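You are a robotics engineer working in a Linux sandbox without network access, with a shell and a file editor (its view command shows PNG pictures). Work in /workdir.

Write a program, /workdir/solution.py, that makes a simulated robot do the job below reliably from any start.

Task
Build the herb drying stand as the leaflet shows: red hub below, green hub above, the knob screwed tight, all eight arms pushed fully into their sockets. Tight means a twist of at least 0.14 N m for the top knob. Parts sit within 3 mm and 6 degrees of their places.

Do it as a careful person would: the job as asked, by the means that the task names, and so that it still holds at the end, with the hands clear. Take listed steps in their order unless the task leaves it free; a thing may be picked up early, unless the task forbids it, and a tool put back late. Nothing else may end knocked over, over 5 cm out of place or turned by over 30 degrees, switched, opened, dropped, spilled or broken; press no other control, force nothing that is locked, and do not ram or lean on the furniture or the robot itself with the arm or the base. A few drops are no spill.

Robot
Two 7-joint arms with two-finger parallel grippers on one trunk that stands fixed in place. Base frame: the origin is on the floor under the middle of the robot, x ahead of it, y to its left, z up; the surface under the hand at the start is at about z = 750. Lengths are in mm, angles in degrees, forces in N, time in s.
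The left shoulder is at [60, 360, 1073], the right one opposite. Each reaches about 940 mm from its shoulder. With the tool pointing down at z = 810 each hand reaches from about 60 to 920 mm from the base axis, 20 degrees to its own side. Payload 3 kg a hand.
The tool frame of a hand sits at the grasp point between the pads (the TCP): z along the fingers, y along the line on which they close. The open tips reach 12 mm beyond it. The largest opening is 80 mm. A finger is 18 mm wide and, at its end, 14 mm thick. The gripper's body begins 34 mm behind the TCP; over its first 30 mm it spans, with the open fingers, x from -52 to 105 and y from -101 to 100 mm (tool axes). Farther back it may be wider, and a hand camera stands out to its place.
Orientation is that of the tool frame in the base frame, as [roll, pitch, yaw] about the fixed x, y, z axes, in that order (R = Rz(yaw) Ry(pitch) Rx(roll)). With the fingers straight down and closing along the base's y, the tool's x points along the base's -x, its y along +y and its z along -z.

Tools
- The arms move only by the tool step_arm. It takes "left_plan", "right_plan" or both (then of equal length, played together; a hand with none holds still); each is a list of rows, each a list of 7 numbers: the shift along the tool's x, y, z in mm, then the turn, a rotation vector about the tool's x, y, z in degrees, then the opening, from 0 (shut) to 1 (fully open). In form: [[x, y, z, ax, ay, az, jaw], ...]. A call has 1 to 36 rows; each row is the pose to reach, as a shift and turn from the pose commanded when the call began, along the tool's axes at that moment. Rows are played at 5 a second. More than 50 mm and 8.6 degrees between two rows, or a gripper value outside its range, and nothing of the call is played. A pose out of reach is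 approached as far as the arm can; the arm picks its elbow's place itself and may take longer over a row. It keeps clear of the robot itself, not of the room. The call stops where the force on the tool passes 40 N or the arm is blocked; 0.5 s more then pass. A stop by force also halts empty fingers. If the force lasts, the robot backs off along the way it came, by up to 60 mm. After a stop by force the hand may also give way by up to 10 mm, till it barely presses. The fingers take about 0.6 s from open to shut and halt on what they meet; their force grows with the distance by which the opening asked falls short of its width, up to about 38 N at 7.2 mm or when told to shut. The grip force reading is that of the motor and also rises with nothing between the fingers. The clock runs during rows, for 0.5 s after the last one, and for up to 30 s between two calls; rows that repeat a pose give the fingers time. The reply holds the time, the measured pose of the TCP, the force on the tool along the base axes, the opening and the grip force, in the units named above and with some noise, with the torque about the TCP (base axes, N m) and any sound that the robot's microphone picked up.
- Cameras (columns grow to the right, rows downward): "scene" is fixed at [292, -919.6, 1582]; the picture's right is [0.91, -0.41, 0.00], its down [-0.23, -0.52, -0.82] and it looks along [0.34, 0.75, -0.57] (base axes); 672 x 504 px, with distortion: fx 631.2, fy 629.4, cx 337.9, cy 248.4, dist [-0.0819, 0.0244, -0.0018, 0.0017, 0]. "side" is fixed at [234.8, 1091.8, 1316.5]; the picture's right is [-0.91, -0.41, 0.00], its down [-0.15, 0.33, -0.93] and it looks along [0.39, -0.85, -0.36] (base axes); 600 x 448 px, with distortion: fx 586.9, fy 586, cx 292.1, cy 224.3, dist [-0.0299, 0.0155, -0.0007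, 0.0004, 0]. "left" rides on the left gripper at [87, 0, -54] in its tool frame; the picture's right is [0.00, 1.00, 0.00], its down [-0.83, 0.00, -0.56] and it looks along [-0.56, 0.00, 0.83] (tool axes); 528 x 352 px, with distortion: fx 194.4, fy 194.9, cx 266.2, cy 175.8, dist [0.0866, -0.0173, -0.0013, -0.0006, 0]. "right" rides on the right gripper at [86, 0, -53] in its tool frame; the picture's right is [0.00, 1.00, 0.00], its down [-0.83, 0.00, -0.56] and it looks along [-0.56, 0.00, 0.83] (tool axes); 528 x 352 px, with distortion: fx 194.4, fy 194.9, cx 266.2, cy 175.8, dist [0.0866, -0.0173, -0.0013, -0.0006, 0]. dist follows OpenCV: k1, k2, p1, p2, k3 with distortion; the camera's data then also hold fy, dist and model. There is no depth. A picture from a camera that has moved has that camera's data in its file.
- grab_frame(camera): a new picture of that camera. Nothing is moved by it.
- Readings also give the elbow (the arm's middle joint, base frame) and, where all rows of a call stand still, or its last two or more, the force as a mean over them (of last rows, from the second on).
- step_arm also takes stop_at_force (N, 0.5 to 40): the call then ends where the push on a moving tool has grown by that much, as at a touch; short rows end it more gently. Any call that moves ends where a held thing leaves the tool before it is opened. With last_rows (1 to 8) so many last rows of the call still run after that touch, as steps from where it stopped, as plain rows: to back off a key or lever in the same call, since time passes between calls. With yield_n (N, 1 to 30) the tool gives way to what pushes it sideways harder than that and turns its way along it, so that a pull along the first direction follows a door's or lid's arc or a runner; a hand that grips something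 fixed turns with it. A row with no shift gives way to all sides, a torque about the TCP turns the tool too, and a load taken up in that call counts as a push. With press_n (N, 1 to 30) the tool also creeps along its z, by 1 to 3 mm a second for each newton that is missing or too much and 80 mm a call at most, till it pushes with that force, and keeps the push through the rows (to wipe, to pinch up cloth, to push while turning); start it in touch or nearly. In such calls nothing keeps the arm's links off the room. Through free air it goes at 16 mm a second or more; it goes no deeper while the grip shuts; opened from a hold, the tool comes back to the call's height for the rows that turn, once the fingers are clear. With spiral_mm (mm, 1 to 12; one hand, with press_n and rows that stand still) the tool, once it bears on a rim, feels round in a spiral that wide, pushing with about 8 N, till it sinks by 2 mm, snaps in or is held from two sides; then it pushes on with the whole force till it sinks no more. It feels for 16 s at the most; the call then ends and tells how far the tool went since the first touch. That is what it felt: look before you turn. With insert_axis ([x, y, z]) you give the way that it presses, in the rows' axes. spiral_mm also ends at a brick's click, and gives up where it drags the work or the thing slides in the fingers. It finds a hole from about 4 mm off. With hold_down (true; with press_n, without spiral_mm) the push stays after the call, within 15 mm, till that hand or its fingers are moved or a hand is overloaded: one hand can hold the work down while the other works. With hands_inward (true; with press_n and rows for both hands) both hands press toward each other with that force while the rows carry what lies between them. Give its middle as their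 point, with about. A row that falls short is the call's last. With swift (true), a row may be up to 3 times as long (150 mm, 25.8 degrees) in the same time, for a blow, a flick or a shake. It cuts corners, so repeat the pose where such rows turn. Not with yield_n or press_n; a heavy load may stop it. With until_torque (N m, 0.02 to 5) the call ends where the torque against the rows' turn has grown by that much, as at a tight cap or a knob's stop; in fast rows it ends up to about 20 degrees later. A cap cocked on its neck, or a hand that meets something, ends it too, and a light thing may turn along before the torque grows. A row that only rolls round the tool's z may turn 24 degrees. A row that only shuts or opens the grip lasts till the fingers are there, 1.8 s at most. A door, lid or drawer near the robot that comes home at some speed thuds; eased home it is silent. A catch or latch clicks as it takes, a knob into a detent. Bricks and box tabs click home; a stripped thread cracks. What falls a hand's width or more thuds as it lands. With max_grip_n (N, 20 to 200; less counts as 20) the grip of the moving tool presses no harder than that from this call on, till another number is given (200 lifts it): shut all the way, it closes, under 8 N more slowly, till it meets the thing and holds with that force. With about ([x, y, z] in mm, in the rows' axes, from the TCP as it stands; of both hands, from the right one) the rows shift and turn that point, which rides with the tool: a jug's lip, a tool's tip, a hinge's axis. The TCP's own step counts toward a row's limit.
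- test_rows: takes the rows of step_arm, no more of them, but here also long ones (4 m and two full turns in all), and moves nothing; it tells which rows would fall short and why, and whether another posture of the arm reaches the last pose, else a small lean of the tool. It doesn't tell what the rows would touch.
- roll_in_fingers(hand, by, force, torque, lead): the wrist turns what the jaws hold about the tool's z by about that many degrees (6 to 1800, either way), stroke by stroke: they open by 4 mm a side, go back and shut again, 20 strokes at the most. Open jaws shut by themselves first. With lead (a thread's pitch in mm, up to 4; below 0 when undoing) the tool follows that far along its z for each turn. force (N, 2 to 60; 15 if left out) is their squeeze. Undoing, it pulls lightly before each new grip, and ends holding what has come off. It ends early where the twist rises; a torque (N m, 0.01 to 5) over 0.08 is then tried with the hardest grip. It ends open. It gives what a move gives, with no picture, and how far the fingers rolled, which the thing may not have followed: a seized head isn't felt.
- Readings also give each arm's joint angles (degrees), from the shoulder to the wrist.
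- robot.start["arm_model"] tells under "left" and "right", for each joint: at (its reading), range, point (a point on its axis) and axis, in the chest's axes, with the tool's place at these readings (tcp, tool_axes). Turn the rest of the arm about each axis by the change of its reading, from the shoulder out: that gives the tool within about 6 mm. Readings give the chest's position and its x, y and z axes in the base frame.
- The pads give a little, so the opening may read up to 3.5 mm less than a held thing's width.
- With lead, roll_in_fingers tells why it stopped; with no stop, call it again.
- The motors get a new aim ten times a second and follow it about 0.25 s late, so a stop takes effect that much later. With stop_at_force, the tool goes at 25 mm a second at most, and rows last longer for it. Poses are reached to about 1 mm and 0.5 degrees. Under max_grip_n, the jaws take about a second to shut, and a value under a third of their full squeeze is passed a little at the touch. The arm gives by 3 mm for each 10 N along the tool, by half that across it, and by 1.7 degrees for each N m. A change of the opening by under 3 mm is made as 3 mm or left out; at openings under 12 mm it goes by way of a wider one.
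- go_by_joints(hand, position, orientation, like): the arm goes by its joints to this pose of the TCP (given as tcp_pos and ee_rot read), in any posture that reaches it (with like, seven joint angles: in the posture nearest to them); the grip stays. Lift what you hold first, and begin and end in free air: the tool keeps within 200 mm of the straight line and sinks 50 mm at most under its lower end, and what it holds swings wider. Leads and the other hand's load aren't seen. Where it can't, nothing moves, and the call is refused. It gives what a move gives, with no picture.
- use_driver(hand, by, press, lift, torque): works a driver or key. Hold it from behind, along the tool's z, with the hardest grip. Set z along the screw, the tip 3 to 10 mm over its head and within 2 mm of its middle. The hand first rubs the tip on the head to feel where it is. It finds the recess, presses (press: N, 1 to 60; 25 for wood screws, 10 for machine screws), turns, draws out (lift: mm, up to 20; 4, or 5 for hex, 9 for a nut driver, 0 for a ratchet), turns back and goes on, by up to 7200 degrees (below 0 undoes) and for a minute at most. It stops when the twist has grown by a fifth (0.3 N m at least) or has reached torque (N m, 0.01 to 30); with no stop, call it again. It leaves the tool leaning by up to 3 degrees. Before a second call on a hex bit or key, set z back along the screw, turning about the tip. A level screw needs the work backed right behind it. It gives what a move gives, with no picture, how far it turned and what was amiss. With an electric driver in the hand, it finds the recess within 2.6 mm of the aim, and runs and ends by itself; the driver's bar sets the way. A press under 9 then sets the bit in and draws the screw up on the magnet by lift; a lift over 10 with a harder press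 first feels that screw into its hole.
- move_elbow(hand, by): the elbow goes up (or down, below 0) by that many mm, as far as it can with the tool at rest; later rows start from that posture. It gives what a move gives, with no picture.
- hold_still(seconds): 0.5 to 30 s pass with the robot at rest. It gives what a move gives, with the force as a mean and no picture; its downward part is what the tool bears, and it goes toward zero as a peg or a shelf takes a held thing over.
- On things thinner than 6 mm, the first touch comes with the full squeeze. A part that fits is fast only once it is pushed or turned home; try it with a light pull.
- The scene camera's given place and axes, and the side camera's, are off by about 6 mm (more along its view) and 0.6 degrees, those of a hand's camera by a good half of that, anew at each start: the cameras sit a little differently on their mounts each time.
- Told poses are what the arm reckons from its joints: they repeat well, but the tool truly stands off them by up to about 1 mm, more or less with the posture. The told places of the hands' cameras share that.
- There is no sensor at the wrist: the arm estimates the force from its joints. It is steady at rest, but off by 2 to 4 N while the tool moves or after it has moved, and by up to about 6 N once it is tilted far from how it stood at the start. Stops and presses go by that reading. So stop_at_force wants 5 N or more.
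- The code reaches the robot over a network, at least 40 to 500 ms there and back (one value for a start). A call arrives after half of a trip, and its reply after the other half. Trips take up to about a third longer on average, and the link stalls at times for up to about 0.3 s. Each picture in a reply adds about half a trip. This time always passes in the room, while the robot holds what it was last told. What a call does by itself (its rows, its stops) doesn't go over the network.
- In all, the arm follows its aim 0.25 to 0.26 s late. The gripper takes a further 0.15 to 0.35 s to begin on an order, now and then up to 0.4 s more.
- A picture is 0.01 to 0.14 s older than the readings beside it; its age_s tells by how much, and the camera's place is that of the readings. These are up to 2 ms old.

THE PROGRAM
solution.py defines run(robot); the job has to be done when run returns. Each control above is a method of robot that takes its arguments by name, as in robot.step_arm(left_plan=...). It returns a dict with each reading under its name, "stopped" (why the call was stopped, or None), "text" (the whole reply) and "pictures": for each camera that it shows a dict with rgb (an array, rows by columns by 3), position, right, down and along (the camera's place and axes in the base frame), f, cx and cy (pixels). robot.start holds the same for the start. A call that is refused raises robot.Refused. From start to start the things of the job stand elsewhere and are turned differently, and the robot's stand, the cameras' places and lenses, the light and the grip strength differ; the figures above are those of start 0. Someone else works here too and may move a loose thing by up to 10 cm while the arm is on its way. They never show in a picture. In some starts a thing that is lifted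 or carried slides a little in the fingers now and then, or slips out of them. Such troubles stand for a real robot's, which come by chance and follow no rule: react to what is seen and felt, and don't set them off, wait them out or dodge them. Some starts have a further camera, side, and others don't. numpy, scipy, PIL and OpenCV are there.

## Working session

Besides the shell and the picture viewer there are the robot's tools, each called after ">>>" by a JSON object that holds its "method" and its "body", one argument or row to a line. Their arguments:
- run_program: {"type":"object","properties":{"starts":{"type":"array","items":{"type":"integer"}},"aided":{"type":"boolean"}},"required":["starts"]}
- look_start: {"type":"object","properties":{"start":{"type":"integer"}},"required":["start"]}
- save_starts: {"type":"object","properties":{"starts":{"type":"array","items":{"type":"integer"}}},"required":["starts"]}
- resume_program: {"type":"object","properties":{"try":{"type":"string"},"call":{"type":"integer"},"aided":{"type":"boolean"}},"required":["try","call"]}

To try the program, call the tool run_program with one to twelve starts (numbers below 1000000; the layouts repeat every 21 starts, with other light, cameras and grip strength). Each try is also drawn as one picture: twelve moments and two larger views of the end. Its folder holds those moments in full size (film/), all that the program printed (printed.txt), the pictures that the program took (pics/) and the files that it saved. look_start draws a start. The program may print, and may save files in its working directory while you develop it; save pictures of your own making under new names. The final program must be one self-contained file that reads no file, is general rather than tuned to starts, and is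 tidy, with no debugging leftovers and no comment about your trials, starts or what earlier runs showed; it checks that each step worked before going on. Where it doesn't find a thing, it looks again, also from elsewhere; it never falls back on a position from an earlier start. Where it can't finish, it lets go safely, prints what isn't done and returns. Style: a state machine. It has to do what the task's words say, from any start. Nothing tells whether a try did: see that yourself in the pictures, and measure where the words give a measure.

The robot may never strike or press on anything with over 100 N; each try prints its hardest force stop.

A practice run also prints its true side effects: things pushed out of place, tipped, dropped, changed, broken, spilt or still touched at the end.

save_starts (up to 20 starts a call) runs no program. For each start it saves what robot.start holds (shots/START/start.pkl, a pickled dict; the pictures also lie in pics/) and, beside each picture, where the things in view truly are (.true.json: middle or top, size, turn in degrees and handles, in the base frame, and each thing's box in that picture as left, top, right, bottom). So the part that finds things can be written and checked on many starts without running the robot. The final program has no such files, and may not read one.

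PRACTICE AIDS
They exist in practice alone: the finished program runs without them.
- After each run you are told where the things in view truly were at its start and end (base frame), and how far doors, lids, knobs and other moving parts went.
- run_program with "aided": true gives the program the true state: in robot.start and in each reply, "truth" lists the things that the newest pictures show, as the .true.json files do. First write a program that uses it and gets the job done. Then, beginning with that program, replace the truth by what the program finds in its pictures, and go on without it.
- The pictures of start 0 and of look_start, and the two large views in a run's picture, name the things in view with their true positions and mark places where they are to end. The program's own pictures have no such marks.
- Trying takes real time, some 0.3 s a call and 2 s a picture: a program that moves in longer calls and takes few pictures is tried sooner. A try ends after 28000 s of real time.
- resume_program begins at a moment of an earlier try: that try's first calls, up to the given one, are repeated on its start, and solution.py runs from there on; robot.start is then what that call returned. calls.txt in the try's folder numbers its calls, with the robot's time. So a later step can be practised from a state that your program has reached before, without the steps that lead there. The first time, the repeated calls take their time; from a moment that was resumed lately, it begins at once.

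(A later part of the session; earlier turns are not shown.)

```bash
cd /workdir; cat src/k_skills.py
```

```text
# ----------------------------------------------------------------------------
# Handling the parts
# ----------------------------------------------------------------------------

FOOT_SHIFT, FOOT_TURN = 40.0, 23.0
SLIDE_SPREAD = (2.0, 0.7, 2.0, 1.5, 3.0, 1.5)   # how a held thing may sit otherwise than it was taken
FOOT_SPREAD = (1.5, 1.5, 0.5, 0.3, 0.3, 2.0)
LEAN_SPREAD = (1.0, 1.0, 0.6, 0.8, 0.8, 2.0)    # the post has play in the foot
KNOB_TORQUE, KNOB_LEAD = 0.22, 1.2


def in_joint(body):
    """A part that sits in its joint, free to be measured; an arm droops a little."""
    tilt = 2.5 if body.kind == "arm" else 0.7
    return Free([body], (0.5, 0.5, 2.0, tilt, tilt, 2.0), body.T @ shift(z=10))


class Handler(Bench):
    def __init__(self, robot):
        super().__init__(robot)
        self.grasp = None         # the grasp that was last chosen
        self.way_out = None       # the side of a hand that is in a tight place, and its pose outside when it holds a thing
        self.failed_grasps = []
        self.foot_home = None     # where the foot was first seen
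        self.unseated = None      # the name and the body of a part that sits in its joint, but not home

    def move(self, side, T, pace, what, **options):
        """Takes a hand straight to T, and expects it to meet nothing."""
        stopped = self.rig.go({side: T}, pace, **options)
        if stopped or np.linalg.norm(between(T, self.rig.tools[side])[:3]) > 4:
            raise Trouble(f"the {side} hand was held up {what}: {stopped or 'out of reach'}")

    # Taking and leaving

    def take(self, body, plan, view):
        """Shuts a hand on a thing, after a second look at it from where the hand sets out."""
        rig, side = self.rig, plan.side
        body.T = plan.T
        self.park(OTHER[side])
        rig.grip({side: plan.grasp.opening})
        self.travel(side, body.T @ plan.grasp.T @ shift(z=-APPROACH))
        free = Free([body], (2, 2, 2, 1.5, 1.5, 3))
        measure([view, rig.look(side)], free, self.things)
        if free.match([1]) < FAIR - 0.1:
            raise Trouble(f"the {body.kind} is no longer where it was")
        tool = body.T @ plan.grasp.T
        self.way_out, self.grasp = (side, None), plan.grasp
        self.failed_grasps.append(tool)
        self.move(side, tool @ shift(z=-14), 20, f"before the {body.kind}", stop_at_force=TOUCH_FORCE)
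        self.move(side, tool, 7, f"at the {body.kind}", stop_at_force=TOUCH_FORCE)
        rig.grip({side: 0})
        if abs(rig.widths[side] - plan.grasp.width) > 3.5:
            raise Trouble(f"the fingers shut to {rig.widths[side]:.0f} mm on the {body.kind}")
        self.failed_grasps.pop()
        body.T, body.hand = inverse(plan.grasp.T), side

    def still_held(self):
        return self.rig.widths[self.held.hand] > self.grasp.width - 6

    def expect_held(self):
        if not self.still_held():
            raise Trouble(f"the {self.held.kind} has slipped out of the fingers")

    def check_hold(self):
        """Looks how the thing sits in the fingers; gives that view."""
        self.expect_held()
        body = self.held
        view = self.rig.look(body.hand)
        if measure([view], Free([body], SLIDE_SPREAD, HERE), self.things) < FAIR:
            if measure([view], Free([body], 3 * np.array(SLIDE_SPREAD), HERE), self.things, 30) < FAIR:
                raise Trouble(f"the {body.kind} is not clearly seen in the fingers")
        return view

    def pick_up(self, body, plan, view, lift=LIFT * Z):
        self.take(body, plan, view)
        self.move(plan.side, pose(lift) @ self.rig.tools[plan.side], 15, f"lifting the {body.kind}", stop_at_force=2 * TOUCH_FORCE)
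        self.way_out = None
        self.check_hold()

    def open_hand(self, side):
        if body := self.held:
            body.T, body.hand = body.placed(self.rig.tools), None
        self.way_out = side, None
        self.rig.grip({side: self.grasp.opening})

    def let_go(self):
        """Opens the fingers and draws the hand back."""
        side, kind = self.held.hand, self.held.kind
        self.open_hand(side)
        self.move(side, self.rig.tools[side] @ shift(z=-APPROACH), 15, f"leaving the {kind}")
        self.way_out = None

    def back_out(self):
        """Frees a hand from a tight place: with the thing if that comes along easily, else without it."""
        rig = self.rig
        if self.held and not self.still_held():
            self.things.remove(self.held)
        if self.way_out:
            side, outside = self.way_out
            if not self.held or outside is None or rig.go({side: outside}, 5, stop_at_force=TOUCH_FORCE):
                self.open_hand(side)
                rig.go({side: rig.tools[side] @ shift(z=-APPROACH)}, 10, stop_at_force=2 * TOUCH_FORCE)
            self.way_out = None

    def choose_goal(self, goals):
        """The best of the goals for the held thing as it sits in the fingers now, or None."""
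        body = self.held
        grasp = self.grasp._replace(T=inverse(body.T))
        return best_goal(Reach(self.space(body.hand, body, visits=[])), grasp, goals, self.rig.joints[body.hand])[1]

    # Places on the board

    def free_places(self, body):
        """Level poses on the mat with room around them, those near to the thing and to the robot first."""
        x, y = self.board.half - 45
        places = apply(self.board.T, [(u, v, 0) for u in np.arange(-x, x, 20) for v in np.arange(-y, y, 20)])
        others = cKDTree(np.vstack([apply(b.T, CLOUDS[b.kind]) for b in self.bodies(body) if b.hand is None])[:, :2])
        room = others.query(places[:, :2])[0]
        here = apply(body.placed(self.rig.tools), MIDDLE[body.kind] * Z)
        cost = np.linalg.norm(places - here, axis=1) / 3 + places[:, 0] - 3 * np.minimum(room, 90)
        chosen = []
        for k in np.argsort(cost):
            if room[k] > 45 and all(np.linalg.norm(places[k] - place) > 55 for place in chosen):
                chosen.append(places[k])
        return [pose(place, self.board.T[:3, :3]) for place in chosen[:8]]

    def board_goals(self, body):
        """Goals for laying a thing down on the mat."""
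        tree = cKDTree(np.vstack([apply(b.T, CLOUDS[b.kind]) for b in self.bodies(body) if b.hand is None]))
        long = body.kind in ON_RESTS
        way = ways_to_lie(body.kind)[-1 if long else 0][0]
        goals = []
        for (rank, place), yaw in product(enumerate(self.free_places(body)), range(0, 360, 30)):
            T = shift(z=1) @ place @ turn(Z, yaw) @ way
            points = apply(T, CLOUDS[body.kind][::4])
            if tree.query(points)[0].min() > 12 and self.board.inside(points).min() > 5:
                rolled = [T @ turn(Z, roll) for roll in (range(0, 360, 20) if long else [0])]
                goals += [Goal(T, shift(z=LIFT) @ T, rank / 4) for T in rolled]
        return goals

    def set_down(self):
        body, side = self.held, self.held.hand
        goal = self.choose_goal(self.board_goals(body))
        if goal is None:
            raise Trouble(f"no place to lay the {body.kind} down")
        self.park(OTHER[side])
        self.travel(side, goal.before @ inverse(body.T))
        self.expect_held()
        self.way_out = side, self.rig.tools[side]
        self.rig.go({side: goal.T @ inverse(body.T)}, 10, stop_at_force=TOUCH_FORCE)
        self.let_go()

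    # The foot

    def foot_goals(self, foot):
        """Poses a little nearer to the robot, turned so that one hand or the other can serve the far sockets."""
        home, here = self.foot_home, foot.T[:3, 3]
        wanted = -10 if home[1] < -125 else np.interp(home[1], (-100, 0), (FOOT_TURN, 19))
        axes = (turn(Z, np.clip(wrap(wanted - heading(foot.T[:3, 0]), 90), -FOOT_TURN, FOOT_TURN)) @ foot.T)[:3, :3]
        others = cKDTree(np.vstack([apply(b.T, CLOUDS[b.kind]) for b in self.bodies(foot)])[:, :2])
        places = [home - share * FOOT_SHIFT * turn(Z, bearing)[:3, 0]
                  for share, bearing in product((1, 0.75, 0.5, 0.25), (0, 20, -20, 40, -40))]
        goals = []
        for place in [here] + [p for p in places if others.query(np.linspace(here, p, 8)[1:, :2])[0].min() > 65]:
            far = min(np.linalg.norm((place - link.shoulder)[:2]) for link in self.rig.links.values())
            cost = (place[0] - home[0] + FOOT_SHIFT + max(far - 770, 0)) / 4
            goals.append(Goal(pose((*place[:2], here[2]), axes), foot.T, max(cost, 0)))
        return goals

    def slide_foot(self):
        foot, view = self.locate("foot")
        plan = make_plan(self, foot, self.foot_goals(foot), lift=0 * Z, avoid=self.failed_grasps)
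        if plan is None:
            raise Trouble("the foot is out of reach")
        step = inverse(plan.T) @ plan.goal.T
        self.take(foot, plan, view)
        self.move(plan.side, foot.placed(self.rig.tools) @ step @ plan.grasp.T, 5, "sliding the foot", swing=3)
        self.let_go()
        if measure([self.rig.look(plan.side)], resting(foot, self.board, 2), self.things) < FAIR:
            raise Trouble("the foot is not where it was left")
        self.stand["foot"] = foot

    # Joining a part to the stand

    def host_free(self, name):
        """A part of the stand, free to be measured; the post and all that is on it lean together."""
        host, upper = self.stand[name], list(self.stand.values())[1:]
        if name == "foot":
            return Free([host], FOOT_SPREAD, host.T, upper)
        return Free([host], LEAN_SPREAD, self.stand["post"].T @ shift(z=11), [b for b in upper if b is not host])

    def admit(self, name, body):
        """Counts a part to the stand. A hub's first socket is the one farthest from the robot."""
        if name in HUBS:
            body.T = max((body.T @ turn(Z, 90 * k) for k in range(4)), key=lambda T: (T @ socket(name, 0))[0, 3])
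        self.stand[name] = body

    def height_over_seat(self, name, body):
        joint = JOINTS[name]
        return (inverse(self.stand[joint.host].T @ joint.seat) @ body.placed(self.rig.tools))[2, 3]

    def is_home(self, name, body):
        return self.height_over_seat(name, body) < JOINTS[name].floor + 2.2

    def side_view(self, name, across):
        """The points about a joint that tell how it stands, and a wish to see them from the side, square to across."""
        joint = JOINTS[name]
        seat = self.stand[joint.host].T @ joint.seat
        low, high = (-20, ARM_LENGTH + 15) if kind_of(name) == "arm" else (joint.entry - 45, joint.entry + 35)
        points = apply(seat, [(x, y, z) for z in np.linspace(low, high, 6) for x, y in ((8, 0), (-4, 7), (-4, -7))])
        rise = 30 if name == "post" else 8

        def wish(way, axes):
            return 4 * (way @ across) ** 2 + ((90 - angle(way, seat[:3, 2]) - rise) / 30) ** 2
        return points, wish

    def gauge(self, name, views):
        """Measures the host and the held part together; gives the way across the joint that is least sure, and how sure."""
        joint, tools = JOINTS[name], self.rig.tools
        free = [self.host_free(joint.host), Free([self.held], SLIDE_SPREAD, HERE)]
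        variances = fit(views, free, self.things)[:12, :12]
        poor = [f for f in free if f.in_view and f.match() < FAIR]
        if poor:
            if min(measure(views, f, self.things, 12) for f in poor) < FAIR - 0.1:
                raise Trouble(f"the {joint.host} and the {self.held.kind} are not clearly seen together")
            variances = fit(views, free, self.things, (3, 2))[:12, :12]
        mouth = self.stand[joint.host].T @ joint.seat @ shift(z=joint.entry)
        lever = mouth[:3, :2].T @ np.hstack([-free[0].lever(mouth[:3, 3], tools), free[1].lever(mouth[:3, 3], tools)])
        doubts, ways = np.linalg.eigh(lever @ variances @ lever.T)
        return mouth[:3, :2] @ ways[:, 1], np.sqrt(doubts[1])

    def join(self, name, goal):
        """Brings the held part before its joint, lines it up by both cameras, and puts it in."""
        rig, body, joint = self.rig, self.held, JOINTS[name]
        side, helper, host = body.hand, OTHER[body.hand], self.stand[joint.host]
        release = (inverse(host.T @ joint.seat) @ goal.T)[2, 3]
        seat = inverse(host.T) @ goal.T @ shift(z=-release)

        def tool_at(height):
            return host.T @ seat @ shift(z=height) @ inverse(body.T)

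        def push_to(height):
            """Gives how far the part is seen to stay short of that height, or of its place."""
            rig.go({side: tool_at(height)}, 3, rest=1, stop_at_force=TOUCH_FORCE)
            self.expect_held()
            return self.seen_height(name) - max(height, joint.floor)

        self.park(helper)
        self.travel(side, goal.before @ inverse(body.T))
        self.gauge(name, [self.check_hold()])
        self.way_out = side, rig.tools[side]
        self.move(side, tool_at(joint.entry + HOVER + 3), 10, f"before the {joint.host}", stop_at_force=TOUCH_FORCE)
        views = [rig.look(side)]
        unsure, doubt = self.gauge(name, views)[0], np.inf
        visits = [tool_at(release), tool_at(release) @ shift(z=-APPROACH)]
        while len(views) < 3 and doubt > 0.22:
            view = self.watch(helper, *self.side_view(name, unsure), (105, 260), (host, body), visits)
            if view is None:
                break
            views.append(view)
            unsure, doubt = self.gauge(name, views)
        self.move(side, tool_at(joint.entry + HOVER - 3), 3, f"before the {joint.host}")
        self.gauge(name, views[1:-1] + [rig.look(helper), rig.look(side)])

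        begun = joint.entry - (20 if joint.host == "post" else 7)
        if begun > release and push_to(begun) > 4.5:
            raise Trouble(f"the {name} does not enter")
        short = push_to(release)
        for _ in range(2):
            if body.kind == "arm" and 0.8 < short < 6:   # the post has leaned away before the push
                release -= min(short + 1, 3.5)
                short = push_to(release)
        if short > (1.8 if release <= joint.floor else 3):
            raise Trouble(f"the {name} stays {short:.1f} mm short")
        self.let_go()
        self.confirm(name, body, seat, [rig.look(s) for s in SIDES])

    def seen_height(self, name):
        """How far over its place the held part stands by both cameras; what is believed stays as it is."""
        body = self.held
        free = [self.host_free(JOINTS[name].host), Free([body], SLIDE_SPREAD, HERE)]
        fit([self.rig.look(side) for side in SIDES], free, self.things, (10, 8, 6, 4, 3, 2))
        height = self.height_over_seat(name, body)
        for f in free:
            f.place(np.zeros(6))
        return height

    def confirm(self, name, body, seat, views):
        """Checks that a part that was let go sits in its place, and counts it to the stand."""
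        joint = JOINTS[name]
        host = self.stand[joint.host]
        measure(views, self.host_free(joint.host), self.bodies(body))
        body.T = host.T @ seat @ shift(z=joint.floor)
        if measure(views, in_joint(body), self.things) < FAIR or not self.is_home(name, body):
            raise Trouble(f"the {name} is not seen in its place")
        self.admit(name, body)

    # The knob

    def screw_knob(self):
        """Rolls the knob until the twist has risen and the knob is seen down on the green hub."""
        rig, knob, green = self.rig, self.stand["knob"], self.stand["green"]
        grasp = grasps("knob")[0]
        options, reaches = [], {side: Reach(self.space(side, knob, visits=[])) for side in SIDES}
        for side, yaw in product(SIDES, range(0, 360, 20)):
            T = frame(apply(knob.T @ grasp.T, 0 * Z), -Z, turn(Z, yaw)[:3, 0])
            cost, joints = reaches[side](T, FULL_OPENING)
            if joints is not None and reaches[side](T @ shift(z=-APPROACH), FULL_OPENING)[1] is not None:
                options.append((cost + abs(joints[6] - (JOINT_LOW[6] + JOINT_HIGH[6]) / 2) / 60, side, T))
        if not options:
            raise Trouble("the knob cannot be reached from above")
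        _, side, T = min(options, key=first)
        self.park(OTHER[side])
        rig.grip({side: grasp.opening})
        self.travel(side, T @ shift(z=-APPROACH))
        self.way_out, self.grasp = (side, None), grasp
        upright, firm = T[:3, :3], 0
        for _ in range(12):
            self.see_top(rig.look(side))
            height = self.height_over_seat("knob", knob)
            if firm == 2:
                break
            self.move(side, pose(apply(knob.T @ grasp.T, 0 * Z), upright), 15, "at the knob", stop_at_force=TOUCH_FORCE)
            turns = float(np.clip(360 * (height + 1) / KNOB_LEAD, 240, 720))
            stopped = rig.read(rig.robot.roll_in_fingers(hand=side, by=turns, torque=KNOB_TORQUE, lead=KNOB_LEAD))
            firm = firm + 1 if "torque" in str(stopped) else 0
        if firm < 2 or height > 3.5:
            raise Trouble("the knob does not come tight")
        self.move(side, shift(z=APPROACH) @ rig.tools[side], 15, "leaving the knob")
        self.way_out = None

    def see_top(self, view):
        """Measures the green hub, and with it the whole stand, and the knob's height on it."""
        green, knob = self.stand["green"], self.stand["knob"]
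        free = Free([green], (2, 2, 0.5, 0.7, 0.7, 4), green.T, [b for b in self.stand.values() if b is not green])
        if measure([view], free, self.things) < GOOD:
            free.spread = np.array([3, 3, 0.5, 0.7, 0.7, 30])
            if measure([view], free, self.things, 30) < FAIR:
                raise Trouble("the green hub is not clearly seen under the knob")
        knob.T = green.T @ shift(z=(inverse(green.T) @ knob.T)[2, 3])
        if measure([view], Free([knob], (0.4, 0.4, 3, 0.5, 0.5, 0.1)), self.things, 8) < FAIR - 0.1:
            raise Trouble("the knob is not clearly seen on the post")

    # Looking the stand over

    def find_stand(self, views):
        """Measures the stand as a whole, also where it has been shifted or turned."""
        parts = list(self.stand.values())
        free = Free(parts, (3, 3, 0.5, 0.4, 0.4, 4), parts[0].T)
        options = [(measure(views, free, self.things, 3, GOOD), free.step)]
        if options[0][0] < GOOD - 0.1:
            seen = recognise(views[-1], self.board, "foot", self.bodies(*parts), 1)
            free.spread = np.array([100, 100, 0.5, 0.4, 0.4, 200])
            for body, yaw in product([b for _, b in seen], range(-180, 180, 10)):
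                free.place(np.r_[apply(inverse(free.pivot), body.T[:3, 3])[:2], 0, 0, 0, yaw])
                options.append((measure(views[-1:], free, self.things, 1) - abs(yaw) / 3000, free.step))
        match, step = max(options, key=first)
        free.place(step)
        if len(parts) > 1:
            measure(views, Free(parts[1:], LEAN_SPREAD, parts[1].T @ shift(z=11)), self.things, 1)
        return max(match, measure(views, resting(parts[0], self.board, 1), self.things, 1)) > FAIR - 0.1

    def seen_in_joint(self, name, views):
        """The match and the body of a part that sits in its joint, at the height at which it fits the views best."""
        joint, kind, known = JOINTS[name], kind_of(name), self.stand.get(name)
        seat = known.T @ shift(z=-self.height_over_seat(name, known)) if known else self.stand[joint.host].T @ joint.seat
        options = []
        for height in np.arange(0, joint.entry, 5):
            body = Body(kind, seat @ shift(z=height))
            others = [b for b in self.bodies(known) if b in self.stand.values() or b.hand or vacant(b, [body])]
            options.append((measure(views, in_joint(body), others, 3) - 0.04 * (height > joint.floor), body))
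            if options[0][0] > GOOD and kind != "arm":
                break
        return max(options, key=first)

    def review(self):
        """Looks at the stand from three sides, and corrects what is believed of the parts that can come off it."""
        views, parts = [], list(self.stand.values())
        for _ in range(3):
            points = np.vstack([apply(body.T, CLOUDS[body.kind][::20]) for body in parts])
            views.append(self.watch_alone(points, unlike(views, points.mean(0)), distance=(190, 300), skip=parts))
            found = self.find_stand(views)
        if not found:
            raise Trouble("the stand is not to be found")
        self.unseated = None
        for name, known in reversed(list(self.stand.items())[1:]):
            if known.kind == "arm" or name == list(self.stand)[-1]:
                match, body = self.seen_in_joint(name, views)
                if match < 0.25 or (match > GOOD - 0.1 and not self.is_home(name, body)):
                    self.things.remove(self.stand.pop(name))
        name = self.next_part
        if name and not self.held:
            match, body = self.seen_in_joint(name, views)
            aloft = [b for b in self.loose(body.kind) if b.middle[2] > self.board.top + 45]
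            self.things = self.bodies(*aloft)
            if match > GOOD - 0.15:
                self.things = self.bodies(*self.loose(name)) + [body]
                if self.is_home(name, body):
                    self.admit(name, body)
                else:
                    self.unseated = name, body
```

```bash
cd /workdir; cat src/l_job.py; cat dev/spy.py dev/show.py dev/zoom.py dev/off.py dev/ed.py dev/build.py
```

```text
# ----------------------------------------------------------------------------
# The job, as a state machine: each state does its step, checks it and names the next state
# ----------------------------------------------------------------------------

MOST_TROUBLES = 8   # in one step


class Job(Handler):
    def __init__(self, robot):
        super().__init__(robot)
        self.far_views = []
        self.calibrated = set()
        self.gathered = False
        self.tight = False
        self.troubles = Counter()

    def run(self):
        state = "survey"
        while state:
            try:
                state = getattr(self, state)()
            except (Trouble, self.rig.robot.Refused) as trouble:
                print(f"{state}: {trouble}")
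                self.troubles[len(self.stand)] += 1
                state = "recover" if self.troubles[len(self.stand)] <= MOST_TROUBLES else "give_up"

    def choose(self):
        if len(self.calibrated) < len(SIDES):
            return "learn_cameras" if self.loose("foot") else "survey"
        if self.held:
            wanted = "foot" in self.stand and self.gathered and self.held.kind == kind_of(self.next_part)
            return "put_in" if wanted else "lay_down"
        if "foot" not in self.stand:
            return "place_foot"
        if not self.gathered:
            return "gather"
        if "knob" in self.stand and not self.tight:
            return "tighten"
        if self.next_part:
            return "draw_out" if self.unseated else "fetch"
        return "inspect"

    def survey(self):
        rig = self.rig
        views = [View(rig.robot.start["pictures"][s], s, dict(rig.tools), dict(rig.widths), rig.mounts) for s in SIDES]
        self.board = find_board(views) or self.board
        self.far_views = list(self.overview())
        self.board = find_board(self.far_views) or self.board
        self.take_stock(self.far_views, KIT)
        if not self.loose("foot"):
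            raise Trouble("the foot is not to be found")
        return "choose"

    def learn_cameras(self):
        side = next(side for side in SIDES[::-1] if side not in self.calibrated)
        self.calibrate(side, self.loose("foot")[0], self.far_views)
        self.calibrated.add(side)
        self.board = find_board(self.far_views) or self.board
        self.foot_home = self.loose("foot")[0].T[:3, 3]
        for body in self.bodies():
            self.mark_rests(body)
        return "choose"

    def place_foot(self):
        self.slide_foot()
        return "choose"

    def gather(self):
        """Brings nearer what could not be taken once the post stands."""
        post = Body("post", self.stand["foot"].T @ JOINTS["post"].seat)
        for name in ("red", "spacer", "green", "knob"):
            goals = seat_goals(JOINTS[name]._replace(seat=on_post(name)), post.T)
            for body in self.loose(name):
                self.things.append(post)
                plan = make_plan(self, body, goals) if body.middle[0] > post.T[0, 3] else True
                self.things.remove(post)
                if plan is None:
                    self.bring_near(*self.locate(name))
        self.gathered = True
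        return "choose"

    def bring_near(self, body, view):
        plan = make_plan(self, body, self.board_goals(body), avoid=self.failed_grasps)
        if plan is None:
            raise Trouble(f"the {body.kind} lies where no hand can take it")
        self.pick_up(body, plan, view)
        self.set_down()

    def choose_arm(self, goals):
        """The loose arm that is easy to put in; far ones, and those on the side to which the socket points, go first."""
        def handicap(body):
            x, y, _ = body.middle - self.stand["foot"].middle
            return 2 * ramp(np.sign(y) * goals[0].T[1, 2], 0.3, -0.3) - x / 300

        best = np.inf, None
        for body in sorted(self.loose("arm"), key=handicap):
            if best[0] > handicap(body) + 2.5 and (plan := make_plan(self, body, goals)):
                best = min(best, (plan.cost + handicap(body), body), key=first)
        return best[1]

    def fetch(self):
        name = self.next_part
        joint, kind = JOINTS[name], kind_of(name)
        goals = seat_goals(joint, self.stand[joint.host].T)
        body, view = self.locate(kind, self.choose_arm(goals) if kind == "arm" else None)
        plan = make_plan(self, body, goals, avoid=self.failed_grasps)
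        if plan is None:
            self.bring_near(body, view)
            return "choose"
        self.pick_up(body, plan, view)
        return "put_in"

    def put_in(self):
        name = self.next_part
        joint = JOINTS[name]
        goal = self.choose_goal(seat_goals(joint, self.stand[joint.host].T))
        if goal is None:
            raise Trouble(f"the {name} cannot be put in as it is held")
        self.join(name, goal)
        print(f"{name}: in place")
        return "choose"

    def tighten(self):
        self.screw_knob()
        self.tight = True
        print("knob: tight")
        return "choose"

    def draw_out(self):
        """Takes a part that is not home out of its joint, to put it in anew."""
        name, body = self.unseated
        joint = JOINTS[name]
        view = self.watch_alone(apply(body.T, CLOUDS[body.kind][::7]), from_above(35, 30), skip=[body])
        measure([view], Free([body], [1.5] * 6), self.things)
        lift = body.T[:3, 2] * (joint.entry + HOVER + 15 - self.height_over_seat(name, body))
        plan = make_plan(self, body, seat_goals(joint, self.stand[joint.host].T), lift, self.failed_grasps)
        if plan is None:
            raise Trouble(f"the {name} is not home and cannot be taken")
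        self.unseated = None
        self.pick_up(body, plan, view, lift)
        return "choose"

    def lay_down(self):
        self.set_down()
        return "recover"

    def recover(self):
        self.back_out()
        if self.held and self.troubles[len(self.stand)] % 3 == 0:
            return "lay_down"
        if "foot" in self.stand:
            left_at = self.stand["foot"].middle
            self.review()
            if len(self.stand) == 1 and np.linalg.norm(self.stand["foot"].middle - left_at) > 12:
                self.stand.clear()
        self.tight &= "knob" in self.stand
        if self.calibrated:
            self.search()
        return "choose"

    def inspect(self):
        self.review()
        if self.next_part:
            raise Trouble(f"the {self.next_part} is not in its place")
        for side in SIDES:
            self.park(side)
        print("The stand is built.")

    def give_up(self):
        with suppress(Trouble, self.rig.robot.Refused):
            self.back_out()
            if self.held:
                self.set_down()
        with suppress(Trouble, self.rig.robot.Refused):
            if self.held:
                side = self.held.hand
                self.rig.go({side: shift(z=-300) @ self.rig.tools[side]}, 15, stop_at_force=TOUCH_FORCE)
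                self.let_go()
        for side in SIDES:
            with suppress(Trouble, self.rig.robot.Refused):
                self.park(side)
        undone = [name for name in JOINTS if name not in self.stand] + ["tightening the knob"] * (not self.tight)
        print("Not done:", ", ".join(undone) or "the last check")


def run(robot):
    Job(robot).run()
import pickle,time,os
np.set_printoptions(precision=2,suppress=True,linewidth=220)
class Spy:
    views=[]; t0=time.time(); job=None; calls=0; n=0; f=open('log.txt','w')
def log(*a): print(f'[{time.time()-Spy.t0:4.0f}|{Spy.job.rig.reply["time_s"]:6.1f}|c{Spy.calls}|v{len(Spy.views)-1}]',*a,file=Spy.f,flush=True)
def wrap_(cls,name,after):
    f=getattr(cls,name)
    def g(self,*a,**k):
        r=f(self,*a,**k); after(self,r,*a,**k); return r
    setattr(cls,name,g)
def snap(job): return [(b.kind,b.T.copy(),b.hand,next((n for n,x in job.stand.items() if x is b),None)) for b in job.things]
def keep(self,v,side):
    Spy.views.append([cv2.imencode('.png',v.rgb.astype(np.uint8))[1],v.side,v.tools,dict(self.widths),v.lens,v.dist,snap(Spy.job)]); v.index=len(Spy.views)-1
wrap_(Rig,'look',keep)
def idx(views): return [getattr(v,'index',-1) for v in views]
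def stamp(views):
    for v in views:
        if hasattr(v,'index'): Spy.views[v.index][6]=snap(Spy.job)
_measure=measure; _fit=fit
def measure(views,free,*a,**k):
    Spy.n+=1; r=_measure(views,free,*a,**k); Spy.n-=1
    if free.bodies[0] in Spy.job.things: log('  measure',free.bodies[0].kind,idx(views),f'{r:.2f}',free.tally[:,0].astype(int),free.step); stamp(views)
    return r
def fit(views,free,*a,**k):
    r=_fit(views,free,*a,**k)
    if not Spy.n and len(free)==2: log('  fit',idx(views),*[f'{f.bodies[0].kind} {[round(float(f.match([i])),2) for i in range(len(views))]} {f.tally[:,0].astype(int)} {f.step}' for f in free]); stamp(views)
    return r
_plan=make_plan
def make_plan(bench,body,*a,**k):
    p=_plan(bench,body,*a,**k)
    if p is None: log('  plan',body.kind,body.middle,'NONE')
    else:
        G=p.grasp.T; log('  plan',body.kind,body.middle,f'{p.side} c{p.cost:.1f} w{p.grasp.width} lean{angle(-G[:3,2],Z):.0f} z{G[2,3]:.0f} tilt{angle(-(p.T@G)[:3,2],Z):.0f}/{angle(-(p.goal.T@G)[:3,2],Z):.0f} gc{p.goal.cost:.1f}')
    return p
_vant=vantages
def vantages(rig,space,side,points,*a):
    t=time.time(); r=_vant(rig,space,side,points,*a)
    if r:
        e=(r[0][0]@rig.mounts[side])[:3,3]-points.mean(0); log(f'  vantage {side} n{len(r)} far{np.linalg.norm(e):.0f} rise{90-angle(e,Z):.0f} head{heading(e):.0f} lean{angle(-r[0][0][:3,2],Z):.0f} {time.time()-t:.1f}s')
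    return r
wrap_(Handler,'seen_in_joint',lambda s,r,name,*a:log('  in joint',name,round(r[0],2),round(s.height_over_seat(name,r[1]),1)))
wrap_(Bench,'locate',lambda s,r,*a:log('  located',r[0].kind,r[0].middle,r[0].T[:3,2]))
wrap_(Handler,'gauge',lambda s,r,*a:log('  gauge doubt',round(r[1],3)))
wrap_(Handler,'seen_height',lambda s,r,*a:log('  height',round(r,1),'F',s.rig.forces[s.held.hand]))
wrap_(Bench,'calibrate',lambda s,r,side,*a:log('mount',side,between(s.rig.told_mounts[side],s.rig.mounts[side])))
wrap_(Bench,'take_stock',lambda s,r,*a:log('stock',[(t.kind,*t.middle.round().astype(int).tolist()) for t in s.things if t.kind!='rest']))
wrap_(Handler,'take',lambda s,r,*a:log('  took',s.rig.widths[s.held.hand],s.rig.reply[s.held.hand+'_grip_force']))
def state_(name):
    f=getattr(Job,name)
    def g(self):
        log('==',name,self.next_part); Spy.states.append((Spy.calls,name,keepjob(self))); return f(self)
    setattr(Job,name,g)
def keepjob(j):
    d={k:v for k,v in j.__dict__.items() if k not in ('rig','board','things','stand','held','grasp','far_views','unseated','survey')}
    return pickle.dumps(dict(plain=d,things=snap(j),board=(j.board.T,j.board.half),mounts=dict(j.rig.mounts),told=j.rig.told_mounts,openings=dict(j.rig.openings),grasp=j.grasp and tuple(j.grasp),tools=j.rig.tools,joints=j.rig.joints,widths=j.rig.widths))
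Spy.states=[]
for n in ('survey','learn_cameras','place_foot','gather','fetch','put_in','tighten','inspect','recover','draw_out','lay_down','give_up'):
    if hasattr(Job,n): state_(n)
import builtins
def print(*a,**k):
    if 'file' not in k: log('PRINT',*a)
    builtins.print(*a,**k)
class Count:
    def __init__(s,robot): s._r=robot; s.start=robot.start; s.Refused=robot.Refused
    def __getattr__(s,n):
        f=getattr(s._r,n)
        def g(**k):
            if Spy.job and Spy.job.rig.reply['time_s']>STOP_TIME: raise Halt
            Spy.calls+=1; r=f(**k)
            if n!='grab_frame':
                if r['stopped']: log('  STOP',n,r['stopped'],[np.array(r[x+'_force']) for x in SIDES])
                ex=[l for l in r['text'].split('\n') if l and not l.startswith(('left_','right_','time_s','chest','stopped')) and 'joints allow' not in l]
                if ex: log('  TEXT',n,ex)
            return r
        return g
RESUME=[('025_start13',257)]
STOP_TROUBLES=3; STOP_TIME=3500
class Halt(Exception): pass
_recover=Job.recover
def recover_(self):
    Spy.troubles=getattr(Spy,'troubles',0)+1
    if Spy.troubles>=STOP_TROUBLES: 
        Spy.states.append((Spy.calls,'recover',keepjob(self)))
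        for s in SIDES: self.rig.look(s)
        raise Halt
    return _recover(self)
Job.recover=recover_
def run(robot):
    robot=Count(robot); resumed=robot.start['time_s']>1
    if resumed:
        opts=[]
        for run_,call in RESUME:
            c,name,j=[s for s in pickle.load(open(f'/workdir/runs/{run_}/spy.pkl','rb'))['states'] if s[0]==call][0]; j=pickle.loads(j)
            opts.append((sum(np.linalg.norm(j['tools'][s][:3,3]-robot.start[s+'_tcp_pos']) for s in SIDES),c,name,j))
        _,c,name,j=min(opts,key=first)
        robot.start=dict(robot.start); robot.start['pictures']={s:robot._r.grab_frame(camera=s)['pictures'][s] for s in SIDES}; Spy.calls=c+2
    job=Spy.job=Job(robot)
    if resumed:
        job.__dict__.update(j['plain']); job.board=Board(*j['board']); job.rig.mounts.update(j['mounts']); job.rig.told_mounts=j['told']; job.rig.openings=j['openings']; job.grasp=j['grasp'] and Grasp(*j['grasp'])
        for kind,T,hand,n in j['things']:
            b=Body(kind,T,hand); job.things.append(b)
            if n: job.stand[n]=b
        job.survey=lambda:name
        for h in HUBS:
            if h in job.stand and not any('arm' in n for n in job.stand): job.admit(h,job.stand[h])
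    try: job.run()
    except (Trouble,Halt): pass
    except Exception:
        import traceback; log(traceback.format_exc()); print('CRASH',traceback.format_exc()[-600:])
    finally: pickle.dump(dict(views=Spy.views,mounts=job.rig.mounts,told=job.rig.told_mounts,states=Spy.states),open('spy.pkl','wb'))
import sys,pickle
sys.path.insert(0,'/workdir/dev')
from build import lib
exec(lib('z')); from mont import mont
np.set_printoptions(precision=2,suppress=True,linewidth=200)
def load(run):
    d=pickle.load(open(f'/workdir/runs/{run}/spy.pkl','rb')); return d
def V(d,i):
    png,side,tools,widths,lens,dist,things=d['views'][i]
    v=View(dict(rgb=cv2.imdecode(png,1),f=lens[0,0],fy=lens[1,1],cx=lens[0,2],cy=lens[1,2],dist=dist),side,tools,widths,d['mounts'])
    return v,[Body(k,T.copy(),h) for k,T,h,n in things]
def draw(view,bodies,sc=2,marks=True):
    im=cv2.resize(view.rgb.astype(np.uint8),None,fx=sc,fy=sc,interpolation=cv2.INTER_CUBIC)
    for b in bodies if marks else ():
        if b.kind=='rest': continue
        e=Edges(view,view.eye,b,bodies)
        for p,o,h in zip(e.pixels,e.outline,e.hole): cv2.circle(im,tuple(np.round((p+.5)*sc-.5).astype(int)),1,(255,255,0) if o else (255,0,255) if h else (0,255,255),-1)
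    return im
if __name__=='__main__':
    d=load(sys.argv[1]); ids=[int(a) for a in sys.argv[2:]]
    cols=1 if len(ids)==1 else 2 if len(ids)<=6 else 3
    mont([draw(*V(d,i)) for i in ids],'/tmp/a.png',cols,{1:1,2:.75,3:.55}[cols],labels=ids)
from show import *
def crop(d,i,half=55,sc=4,marks=True,tag=''):
    v,b=V(d,i); h=[x for x in b if x.hand][0]
    p=v.project(apply(inverse(v.eye)@h.placed(v.tools),[[0,0,0]]))[0]
    dist=np.linalg.norm((inverse(v.eye)@h.placed(v.tools))[:3,3]); half=int(np.clip(194*32/dist,30,70)); sc=int(round(440/(2*half)+.49))
    im=draw(v,b,sc,marks); im=cv2.copyMakeBorder(im,600,600,600,600,cv2.BORDER_CONSTANT); x,y=(p*sc+600).astype(int)
    return im[y-220:y+220,x-220:x+220]
if __name__=='__main__':
    ims=[];lab=[]
    for a in sys.argv[1:]:
        if '_' in a: d=load(a); continue
        ims.append(crop(d,int(a))); lab.append(a)
    mont(ims,'/tmp/a.png',4,1,labels=lab)
from show import *
class FakeRobot:
    class Refused(Exception): pass
    def __init__(s,i): s.start=pickle.load(open(f'/workdir/shots/{i%21}/start.pkl','rb'))
def restore(run,k=-1,view=None):
    """Job as at the k-th state of a run; tools from a view."""
    d=load(run); i=int(run.split('start')[1].split('_')[0]); job=Job(FakeRobot(i))
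    c,name,j=d['states'][k]; j=pickle.loads(j)
    job.__dict__.update(j['plain']); job.board=Board(*j['board']); job.rig.mounts.update(j['mounts']); job.rig.told_mounts=j['told']; job.rig.openings=j['openings']; job.grasp=j['grasp'] and Grasp(*j['grasp'])
    for kind,T,hand,n in j['things']:
        b=Body(kind,T,hand); job.things.append(b)
        if n: job.stand[n]=b
    if 'tools' in j: job.rig.tools,job.rig.joints,job.rig.widths=j['tools'],j['joints'],j['widths']
    elif view is not None:
        job.rig.tools=dict(d['views'][view][2]); job.rig.widths=dict(d['views'][view][3])
        for s in SIDES: job.rig.joints[s]=job.rig.links[s].easiest(job.rig.tools[s])[1]
    return job,d
def sub(f,a,b):
    f='/workdir/'+f; s=open(f).read(); assert s.count(a)==1,(f,a,s.count(a)); open(f,'w').write(s.replace(a,b))
def between_(f,a,b,new):
    """replace from the start of a up to the start of b (or the end)"""
    f='/workdir/'+f; s=open(f).read(); assert s.count(a)==1,(f,a,s.count(a)); i=s.index(a); j=len(s) if b is None else s.index(b,i+1); open(f,'w').write(s[:i]+new+s[j:])
import sys,glob
parts=sorted(glob.glob('/workdir/src/[a-z]_*.py'))
def lib(upto='z'):
    return ''.join(open(p).read() for p in parts if p.split('/')[-1][0]<=upto)
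if __name__=='__main__':
    open('/workdir/solution.py','w').write(lib(sys.argv[1])+''.join('\n\n'+open(f).read() for f in sys.argv[2:]))
```

```bash
cd /workdir; awk '/== fetch red arm 1/{p=1} p' runs/026_start0/log.txt | cut -c1-260 | head -120
```

```text
[ 763| 781.0|c293|v105] == fetch red arm 1
[ 769| 781.0|c293|v105]   plan arm [770.22 296.3  772.98] left c0.9 w11.1 lean80 z71 tilt10/59 gc0.0
[ 779| 787.6|c294|v105]   vantage left n6 far133 rise67 head106 lean3 8.2s
[ 783| 795.2|c297|v106]   measure arm [106] 0.98 [108] [ 0.99 -0.74  0.16  0.    0.21  0.06]
[ 784| 795.2|c297|v106]   located arm [769.47 295.28 773.17] [-0. -1. -0.]
[ 787| 795.2|c297|v106]   plan arm [769.47 295.28 773.17] left c0.9 w11.1 lean80 z71 tilt10/59 gc0.0
[ 791| 803.6|c300|v107]   measure arm [106, 107] 0.97 [108 119] [ 0.31 -0.3   0.03 -0.06 -0.13  0.  ]
[ 794| 809.0|c303|v107]   took 10.5 38.1
[ 797| 811.8|c305|v108]   measure arm [108] 0.95 [82] [-0.15 -0.05 -1.37  0.01  0.37  0.03]
[ 797| 811.8|c305|v108] == put_in red arm 1
[ 803| 817.7|c310|v109]   measure arm [109] 0.90 [83] [-0.42  0.03  1.5  -0.02 -1.05  0.07]
[ 803| 817.7|c310|v109]   fit [109] red [0.0] [0] [0. 0. 0. 0. 0. 0.] arm [0.9] [82] [-0.1   0.01  0.3  -0.    0.01  0.  ]
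[ 803| 817.7|c310|v109]   gauge doubt 2.749
[ 806| 820.0|c312|v110]   fit [110] red [0.71] [62] [ 0.21  0.4  -0.69  0.3   0.28  0.37] arm [0.91] [82] [-0.17 -0.14  0.08  0.03 -0.14  0.02]
[ 806| 820.0|c312|v110]   gauge doubt 0.985
[ 810| 820.0|c312|v110]   vantage right n6 far227 rise60 head-74 lean18 4.5s
[ 816| 828.2|c315|v111]   fit [110, 111] red [0.74, 0.94] [ 60 165] [ 0.36  0.01 -0.25  0.14 -0.32  0.35] arm [0.92, 0.85] [ 83 101] [-0.24  0.2  -0.2  -0.06  0.21 -0.01]
[ 816| 828.2|c315|v111]   gauge doubt 0.231
[ 820| 828.2|c315|v111]   vantage right n6 far252 rise55 head-72 lean22 3.3s
[ 823| 833.0|c317|v112]   fit [110, 111, 112] red [0.74, 0.95, 0.98] [ 60 164 159] [ 0.48 -0.01 -0.07  0.01 -0.22  0.13] arm [0.91, 0.85, 0.79] [ 83 101 100] [-0.06  0.08 -0.36 -0.02 -0.06 -0.01]
[ 823| 833.0|c317|v112]   gauge doubt 0.172
[ 827| 835.0|c320|v114]   fit [111, 113, 114] red [0.95, 0.95, 0.72] [164 146  43] [ 0.35 -0.04 -0.34 -0.03 -0.09 -0.07] arm [0.85, 0.8, 0.89] [100 100  80] [-0.3   0.07  0.1  -0.01  0.06 -0.06]
[ 827| 835.0|c320|v114]   gauge doubt 0.162
[ 831| 837.9|c323|v116]   fit [115, 116] red [0.8, 0.9] [ 51 140] [ 0.39 -0.15  0.3  -0.16 -0.21  0.17] arm [0.9, 0.78] [64 85] [ 1.23  0.   -0.11 -0.   -0.07  0.01]
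[ 831| 837.9|c323|v116]   height 10.6 F [ 0.4 -0.9  1.9]
[ 835| 840.9|c326|v118]   fit [117, 118] red [0.55, 0.91] [ 70 139] [ 0.35 -0.18  0.26 -0.46 -0.23 -0.75] arm [0.9, 0.84] [52 77] [-0.26 -0.1   0.41  0.03 -0.02 -0.03]
[ 835| 840.9|c326|v118]   height -1.1 F [2.2 0.3 2.9]
[ 841| 844.8|c330|v120]   measure red [119, 120] 0.83 [ 76 160] [-0.11  0.02 -0.   -0.51  0.06 -0.11]
[ 841| 844.8|c330|v120]   measure arm [119, 120] 0.91 [88 96] [-0.14  0.2   0.56  2.71 -1.18 -0.  ]
[ 841| 844.8|c330|v120] PRINT red arm 1: in place
[ 841| 844.8|c330|v120] == fetch red arm 2
[ 846| 844.8|c330|v120]   plan arm [723.62 296.68 772.87] left c1.2 w11.1 lean80 z71 tilt10/58 gc0.0
[ 854| 858.3|c333|v120]   vantage left n6 far124 rise67 head107 lean3 3.5s
[ 858| 864.1|c335|v121]   measure arm [121] 1.00 [108] [ 1.37 -0.07  0.33  0.    0.18 -0.07]
[ 859| 864.1|c335|v121]   located arm [723.55 295.26 773.32] [-0. -1. -0.]
[ 867| 864.1|c335|v121]   plan arm [723.55 295.26 773.32] left c1.0 w11.1 lean80 z71 tilt10/58 gc0.0
[ 872| 876.5|c339|v122]   measure arm [121, 122] 0.97 [109 119] [ 0.66  0.03  0.16 -0.03 -0.37  0.  ]
[ 874| 881.9|c342|v122]   took 10.9 38.6
[ 877| 884.6|c344|v123]   measure arm [123] 0.96 [83] [-0.21 -0.06 -0.49  0.01  0.55  0.04]
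[ 877| 884.6|c344|v123] == put_in red arm 2
[ 884| 892.2|c348|v124]   measure arm [124] 0.89 [81] [ 0.32 -0.11 -0.42 -0.01 -1.6   0.2 ]
[ 884| 892.2|c348|v124]   fit [124] red [0.0] [0] [0. 0. 0. 0. 0. 0.] arm [0.89] [80] [ 0.08 -0.02 -0.18  0.   -0.25 -0.  ]
[ 884| 892.2|c348|v124]   gauge doubt 2.853
[ 886| 894.3|c350|v125]   fit [125] red [0.83] [63] [-0.51  0.02  0.12 -0.    0.16 -0.3 ] arm [0.9] [80] [-0.16  0.01 -0.09 -0.01 -0.2   0.06]
[ 886| 894.3|c350|v125]   gauge doubt 1.131
[ 891| 894.3|c350|v125]   vantage right n6 far255 rise66 head-16 lean21 5.2s
[ 898| 903.4|c353|v126]   fit [125, 126] red [0.84, 0.69] [62 88] [-0.78 -0.19 -0.03 -0.01  0.25 -0.5 ] arm [0.91, 0.91] [81 97] [-0.43 -0.12  1.76  0.01  0.81  0.01]
[ 898| 903.4|c353|v126]   gauge doubt 0.365
[ 901| 903.4|c353|v126]   vantage right n6 far249 rise61 head-40 lean28 2.6s
[ 906| 909.1|c356|v127]   fit [125, 126, 127] red [0.79, 0.69, 0.85] [ 62  88 117] [-0.21 -0.42 -0.03 -0.01  0.04  0.38] arm [0.89, 0.91, 0.88] [82 97 88] [-0.02 -0.09  0.51  0.02  0.09  0.01]
[ 906| 909.1|c356|v127]   gauge doubt 0.256
[ 909| 911.2|c359|v129]   fit [126, 128, 129] red [0.7, 0.87, 0.81] [ 88 116  43] [ 0.02 -0.32  0.34 -0.14 -0.09 -0.05] arm [0.91, 0.88, 0.89] [97 82 75] [ 0.15  0.07  0.09 -0.04  0.12  0.07]
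[ 909| 911.2|c359|v129]   gauge doubt 0.262
[ 913| 913.9|c362|v131]   fit [130, 131] red [0.32, 0.52] [49 98] [-0.7   0.04  0.11  0.4  -0.83 -4.14] arm [0.89, 0.94] [67 81] [-1.22  0.04 -0.27  0.06  0.47 -0.4 ]
[ 913| 913.9|c362|v131]   height 16.2 F [-1.7  2.4  7.8]
[ 913| 913.9|c362|v131] PRINT put_in: the red arm 2 does not enter
[ 913| 913.9|c362|v131] == recover red arm 2
[ 923| 923.7|c366|v131]   vantage right n6 far233 rise58 head-38 lean31 2.8s
[ 927| 928.8|c368|v132]   measure foot [132] 0.90 [737] [ 1.47  0.03  0.25  0.07 -0.44 -0.22]
[ 927| 928.8|c368|v132]   measure post [132] 0.88 [587] [0.01 0.27 0.03 0.11 0.03 0.07]
[ 927| 928.8|c368|v132]   measure foot [132] 0.99 [151] [0.13 0.16 0.03 0.25 0.24 0.  ]
[ 930| 928.8|c368|v132]   vantage right n6 far206 rise65 head152 lean45 2.7s
[ 936| 936.6|c371|v133]   measure foot [132, 133] 0.88 [736 609] [-0.18  0.32  0.46  0.09  0.08  0.09]
[ 936| 936.6|c371|v133]   measure post [132, 133] 0.86 [586 493] [0.02 0.47 0.13 0.18 0.02 0.04]
[ 936| 936.6|c371|v133]   measure foot [132, 133] 1.00 [151 117] [ 0.15  0.03 -0.01  0.58  0.12  0.01]
[ 939| 936.6|c371|v133]   vantage right n6 far215 rise42 head-120 lean31 2.6s
[ 947| 946.0|c374|v134]   measure foot [132, 133, 134] 0.88 [736 609 706] [-0.61 -0.02 -0.01 -0.01  0.06 -0.14]
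[ 948| 946.0|c374|v134]   measure post [132, 133, 134] 0.86 [584 492 622] [-0.26  0.06 -0.04  0.01  0.09  0.01]
[ 948| 946.0|c374|v134]   measure foot [132, 133, 134] 0.99 [152 116  85] [ 0.09  0.07 -0.27  0.52 -0.22 -0.01]
[ 949| 946.0|c374|v134]   in joint red arm 1 0.89 -0.3
[ 949| 946.0|c374|v134] == put_in red arm 2
[ 959| 959.2|c380|v135]   measure arm [135] 0.85 [81] [ 0.4   0.08 -2.02 -0.02 -0.59  0.02]
[ 959| 959.2|c380|v135]   fit [135] red [0.0] [0] [0. 0. 0. 0. 0. 0.] arm [0.84] [81] [ 0.1   0.01 -0.45 -0.   -0.18 -0.  ]
[ 959| 959.2|c380|v135]   gauge doubt 2.854
[ 961| 961.3|c382|v136]   fit [136] red [0.82] [62] [-0.01  0.25 -0.49 -0.3   0.28 -0.72] arm [0.88] [81] [-0.13 -0.12 -0.11  0.01  0.21  0.01]
[ 961| 961.3|c382|v136]   gauge doubt 1.136
[ 966| 961.3|c382|v136]   vantage right n6 far239 rise65 head-46 lean44 4.8s
[ 972| 969.7|c385|v137]   fit [136, 137] red [0.82, 0.79] [62 41] [-0.36 -0.15 -0.26  0.05  0.06  0.08] arm [0.88, 0.99] [83 84] [-0.4   0.11  2.41 -0.02  1.08 -0.01]
[ 972| 969.7|c385|v137]   gauge doubt 0.264
[ 977| 969.7|c385|v137]   vantage right n6 far223 rise66 head-44 lean48 5.5s
[ 981| 974.9|c387|v138]   fit [136, 137, 138] red [0.82, 0.79, 0.93] [62 41 45] [-0.19 -0.22 -0.21  0.01  0.06 -0.  ] arm [0.88, 0.98, 1.0] [83 85 83] [ 0.01  0.07  0.46 -0.02  0.06 -0.01]
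[ 981| 974.9|c387|v138]   gauge doubt 0.198
[ 983| 976.8|c390|v140]   fit [137, 139, 140] red [0.79, 0.97, 0.84] [41 44 41] [-0.15 -0.12  0.09 -0.09 -0.02  0.12] arm [0.98, 0.91, 0.83] [84 90 78] [ 0.36  0.    0.09 -0.01  0.06  0.03]
[ 983| 976.8|c390|v140]   gauge doubt 0.2
[ 987| 979.6|c393|v142]   fit [141, 142] red [0.05, 0.27] [46 21] [-0.27  0.03  0.09 -0.06 -0.52 -0.31] arm [0.89, 0.97] [67 71] [ 0.33 -0.05 -0.13  0.09  0.34 -0.42]
[ 987| 979.6|c393|v142]   height 13.0 F [-0.9  2.9  6.4]
[ 991| 982.5|c396|v144]   fit [143, 144] red [0.2, 0.06] [49 17] [ 0.24 -0.12  0.13  0.17 -0.24 -2.34] arm [0.51, 0.29] [79 63] [-2.41  0.39 -4.54  0.26  5.08 -2.34]
[ 991| 982.5|c396|v144]   height 4.5 F [-0.8  7.1 11.5]
[ 994| 985.0|c399|v146]   fit [145, 146] red [0.07, 0.01] [54 15] [-0.05  0.26 -0.12  0.06  0.58  2.33] arm [0.44, 0.27] [65 54] [ 0.68 -0.3  -4.72  0.06  2.43  0.3 ]
[ 994| 985.0|c399|v146]   height -5.7 F [-1.   9.1 12.2]
[ 999| 989.9|c401|v146] PRINT put_in: the left hand was held up leaving the arm: out of reach
```

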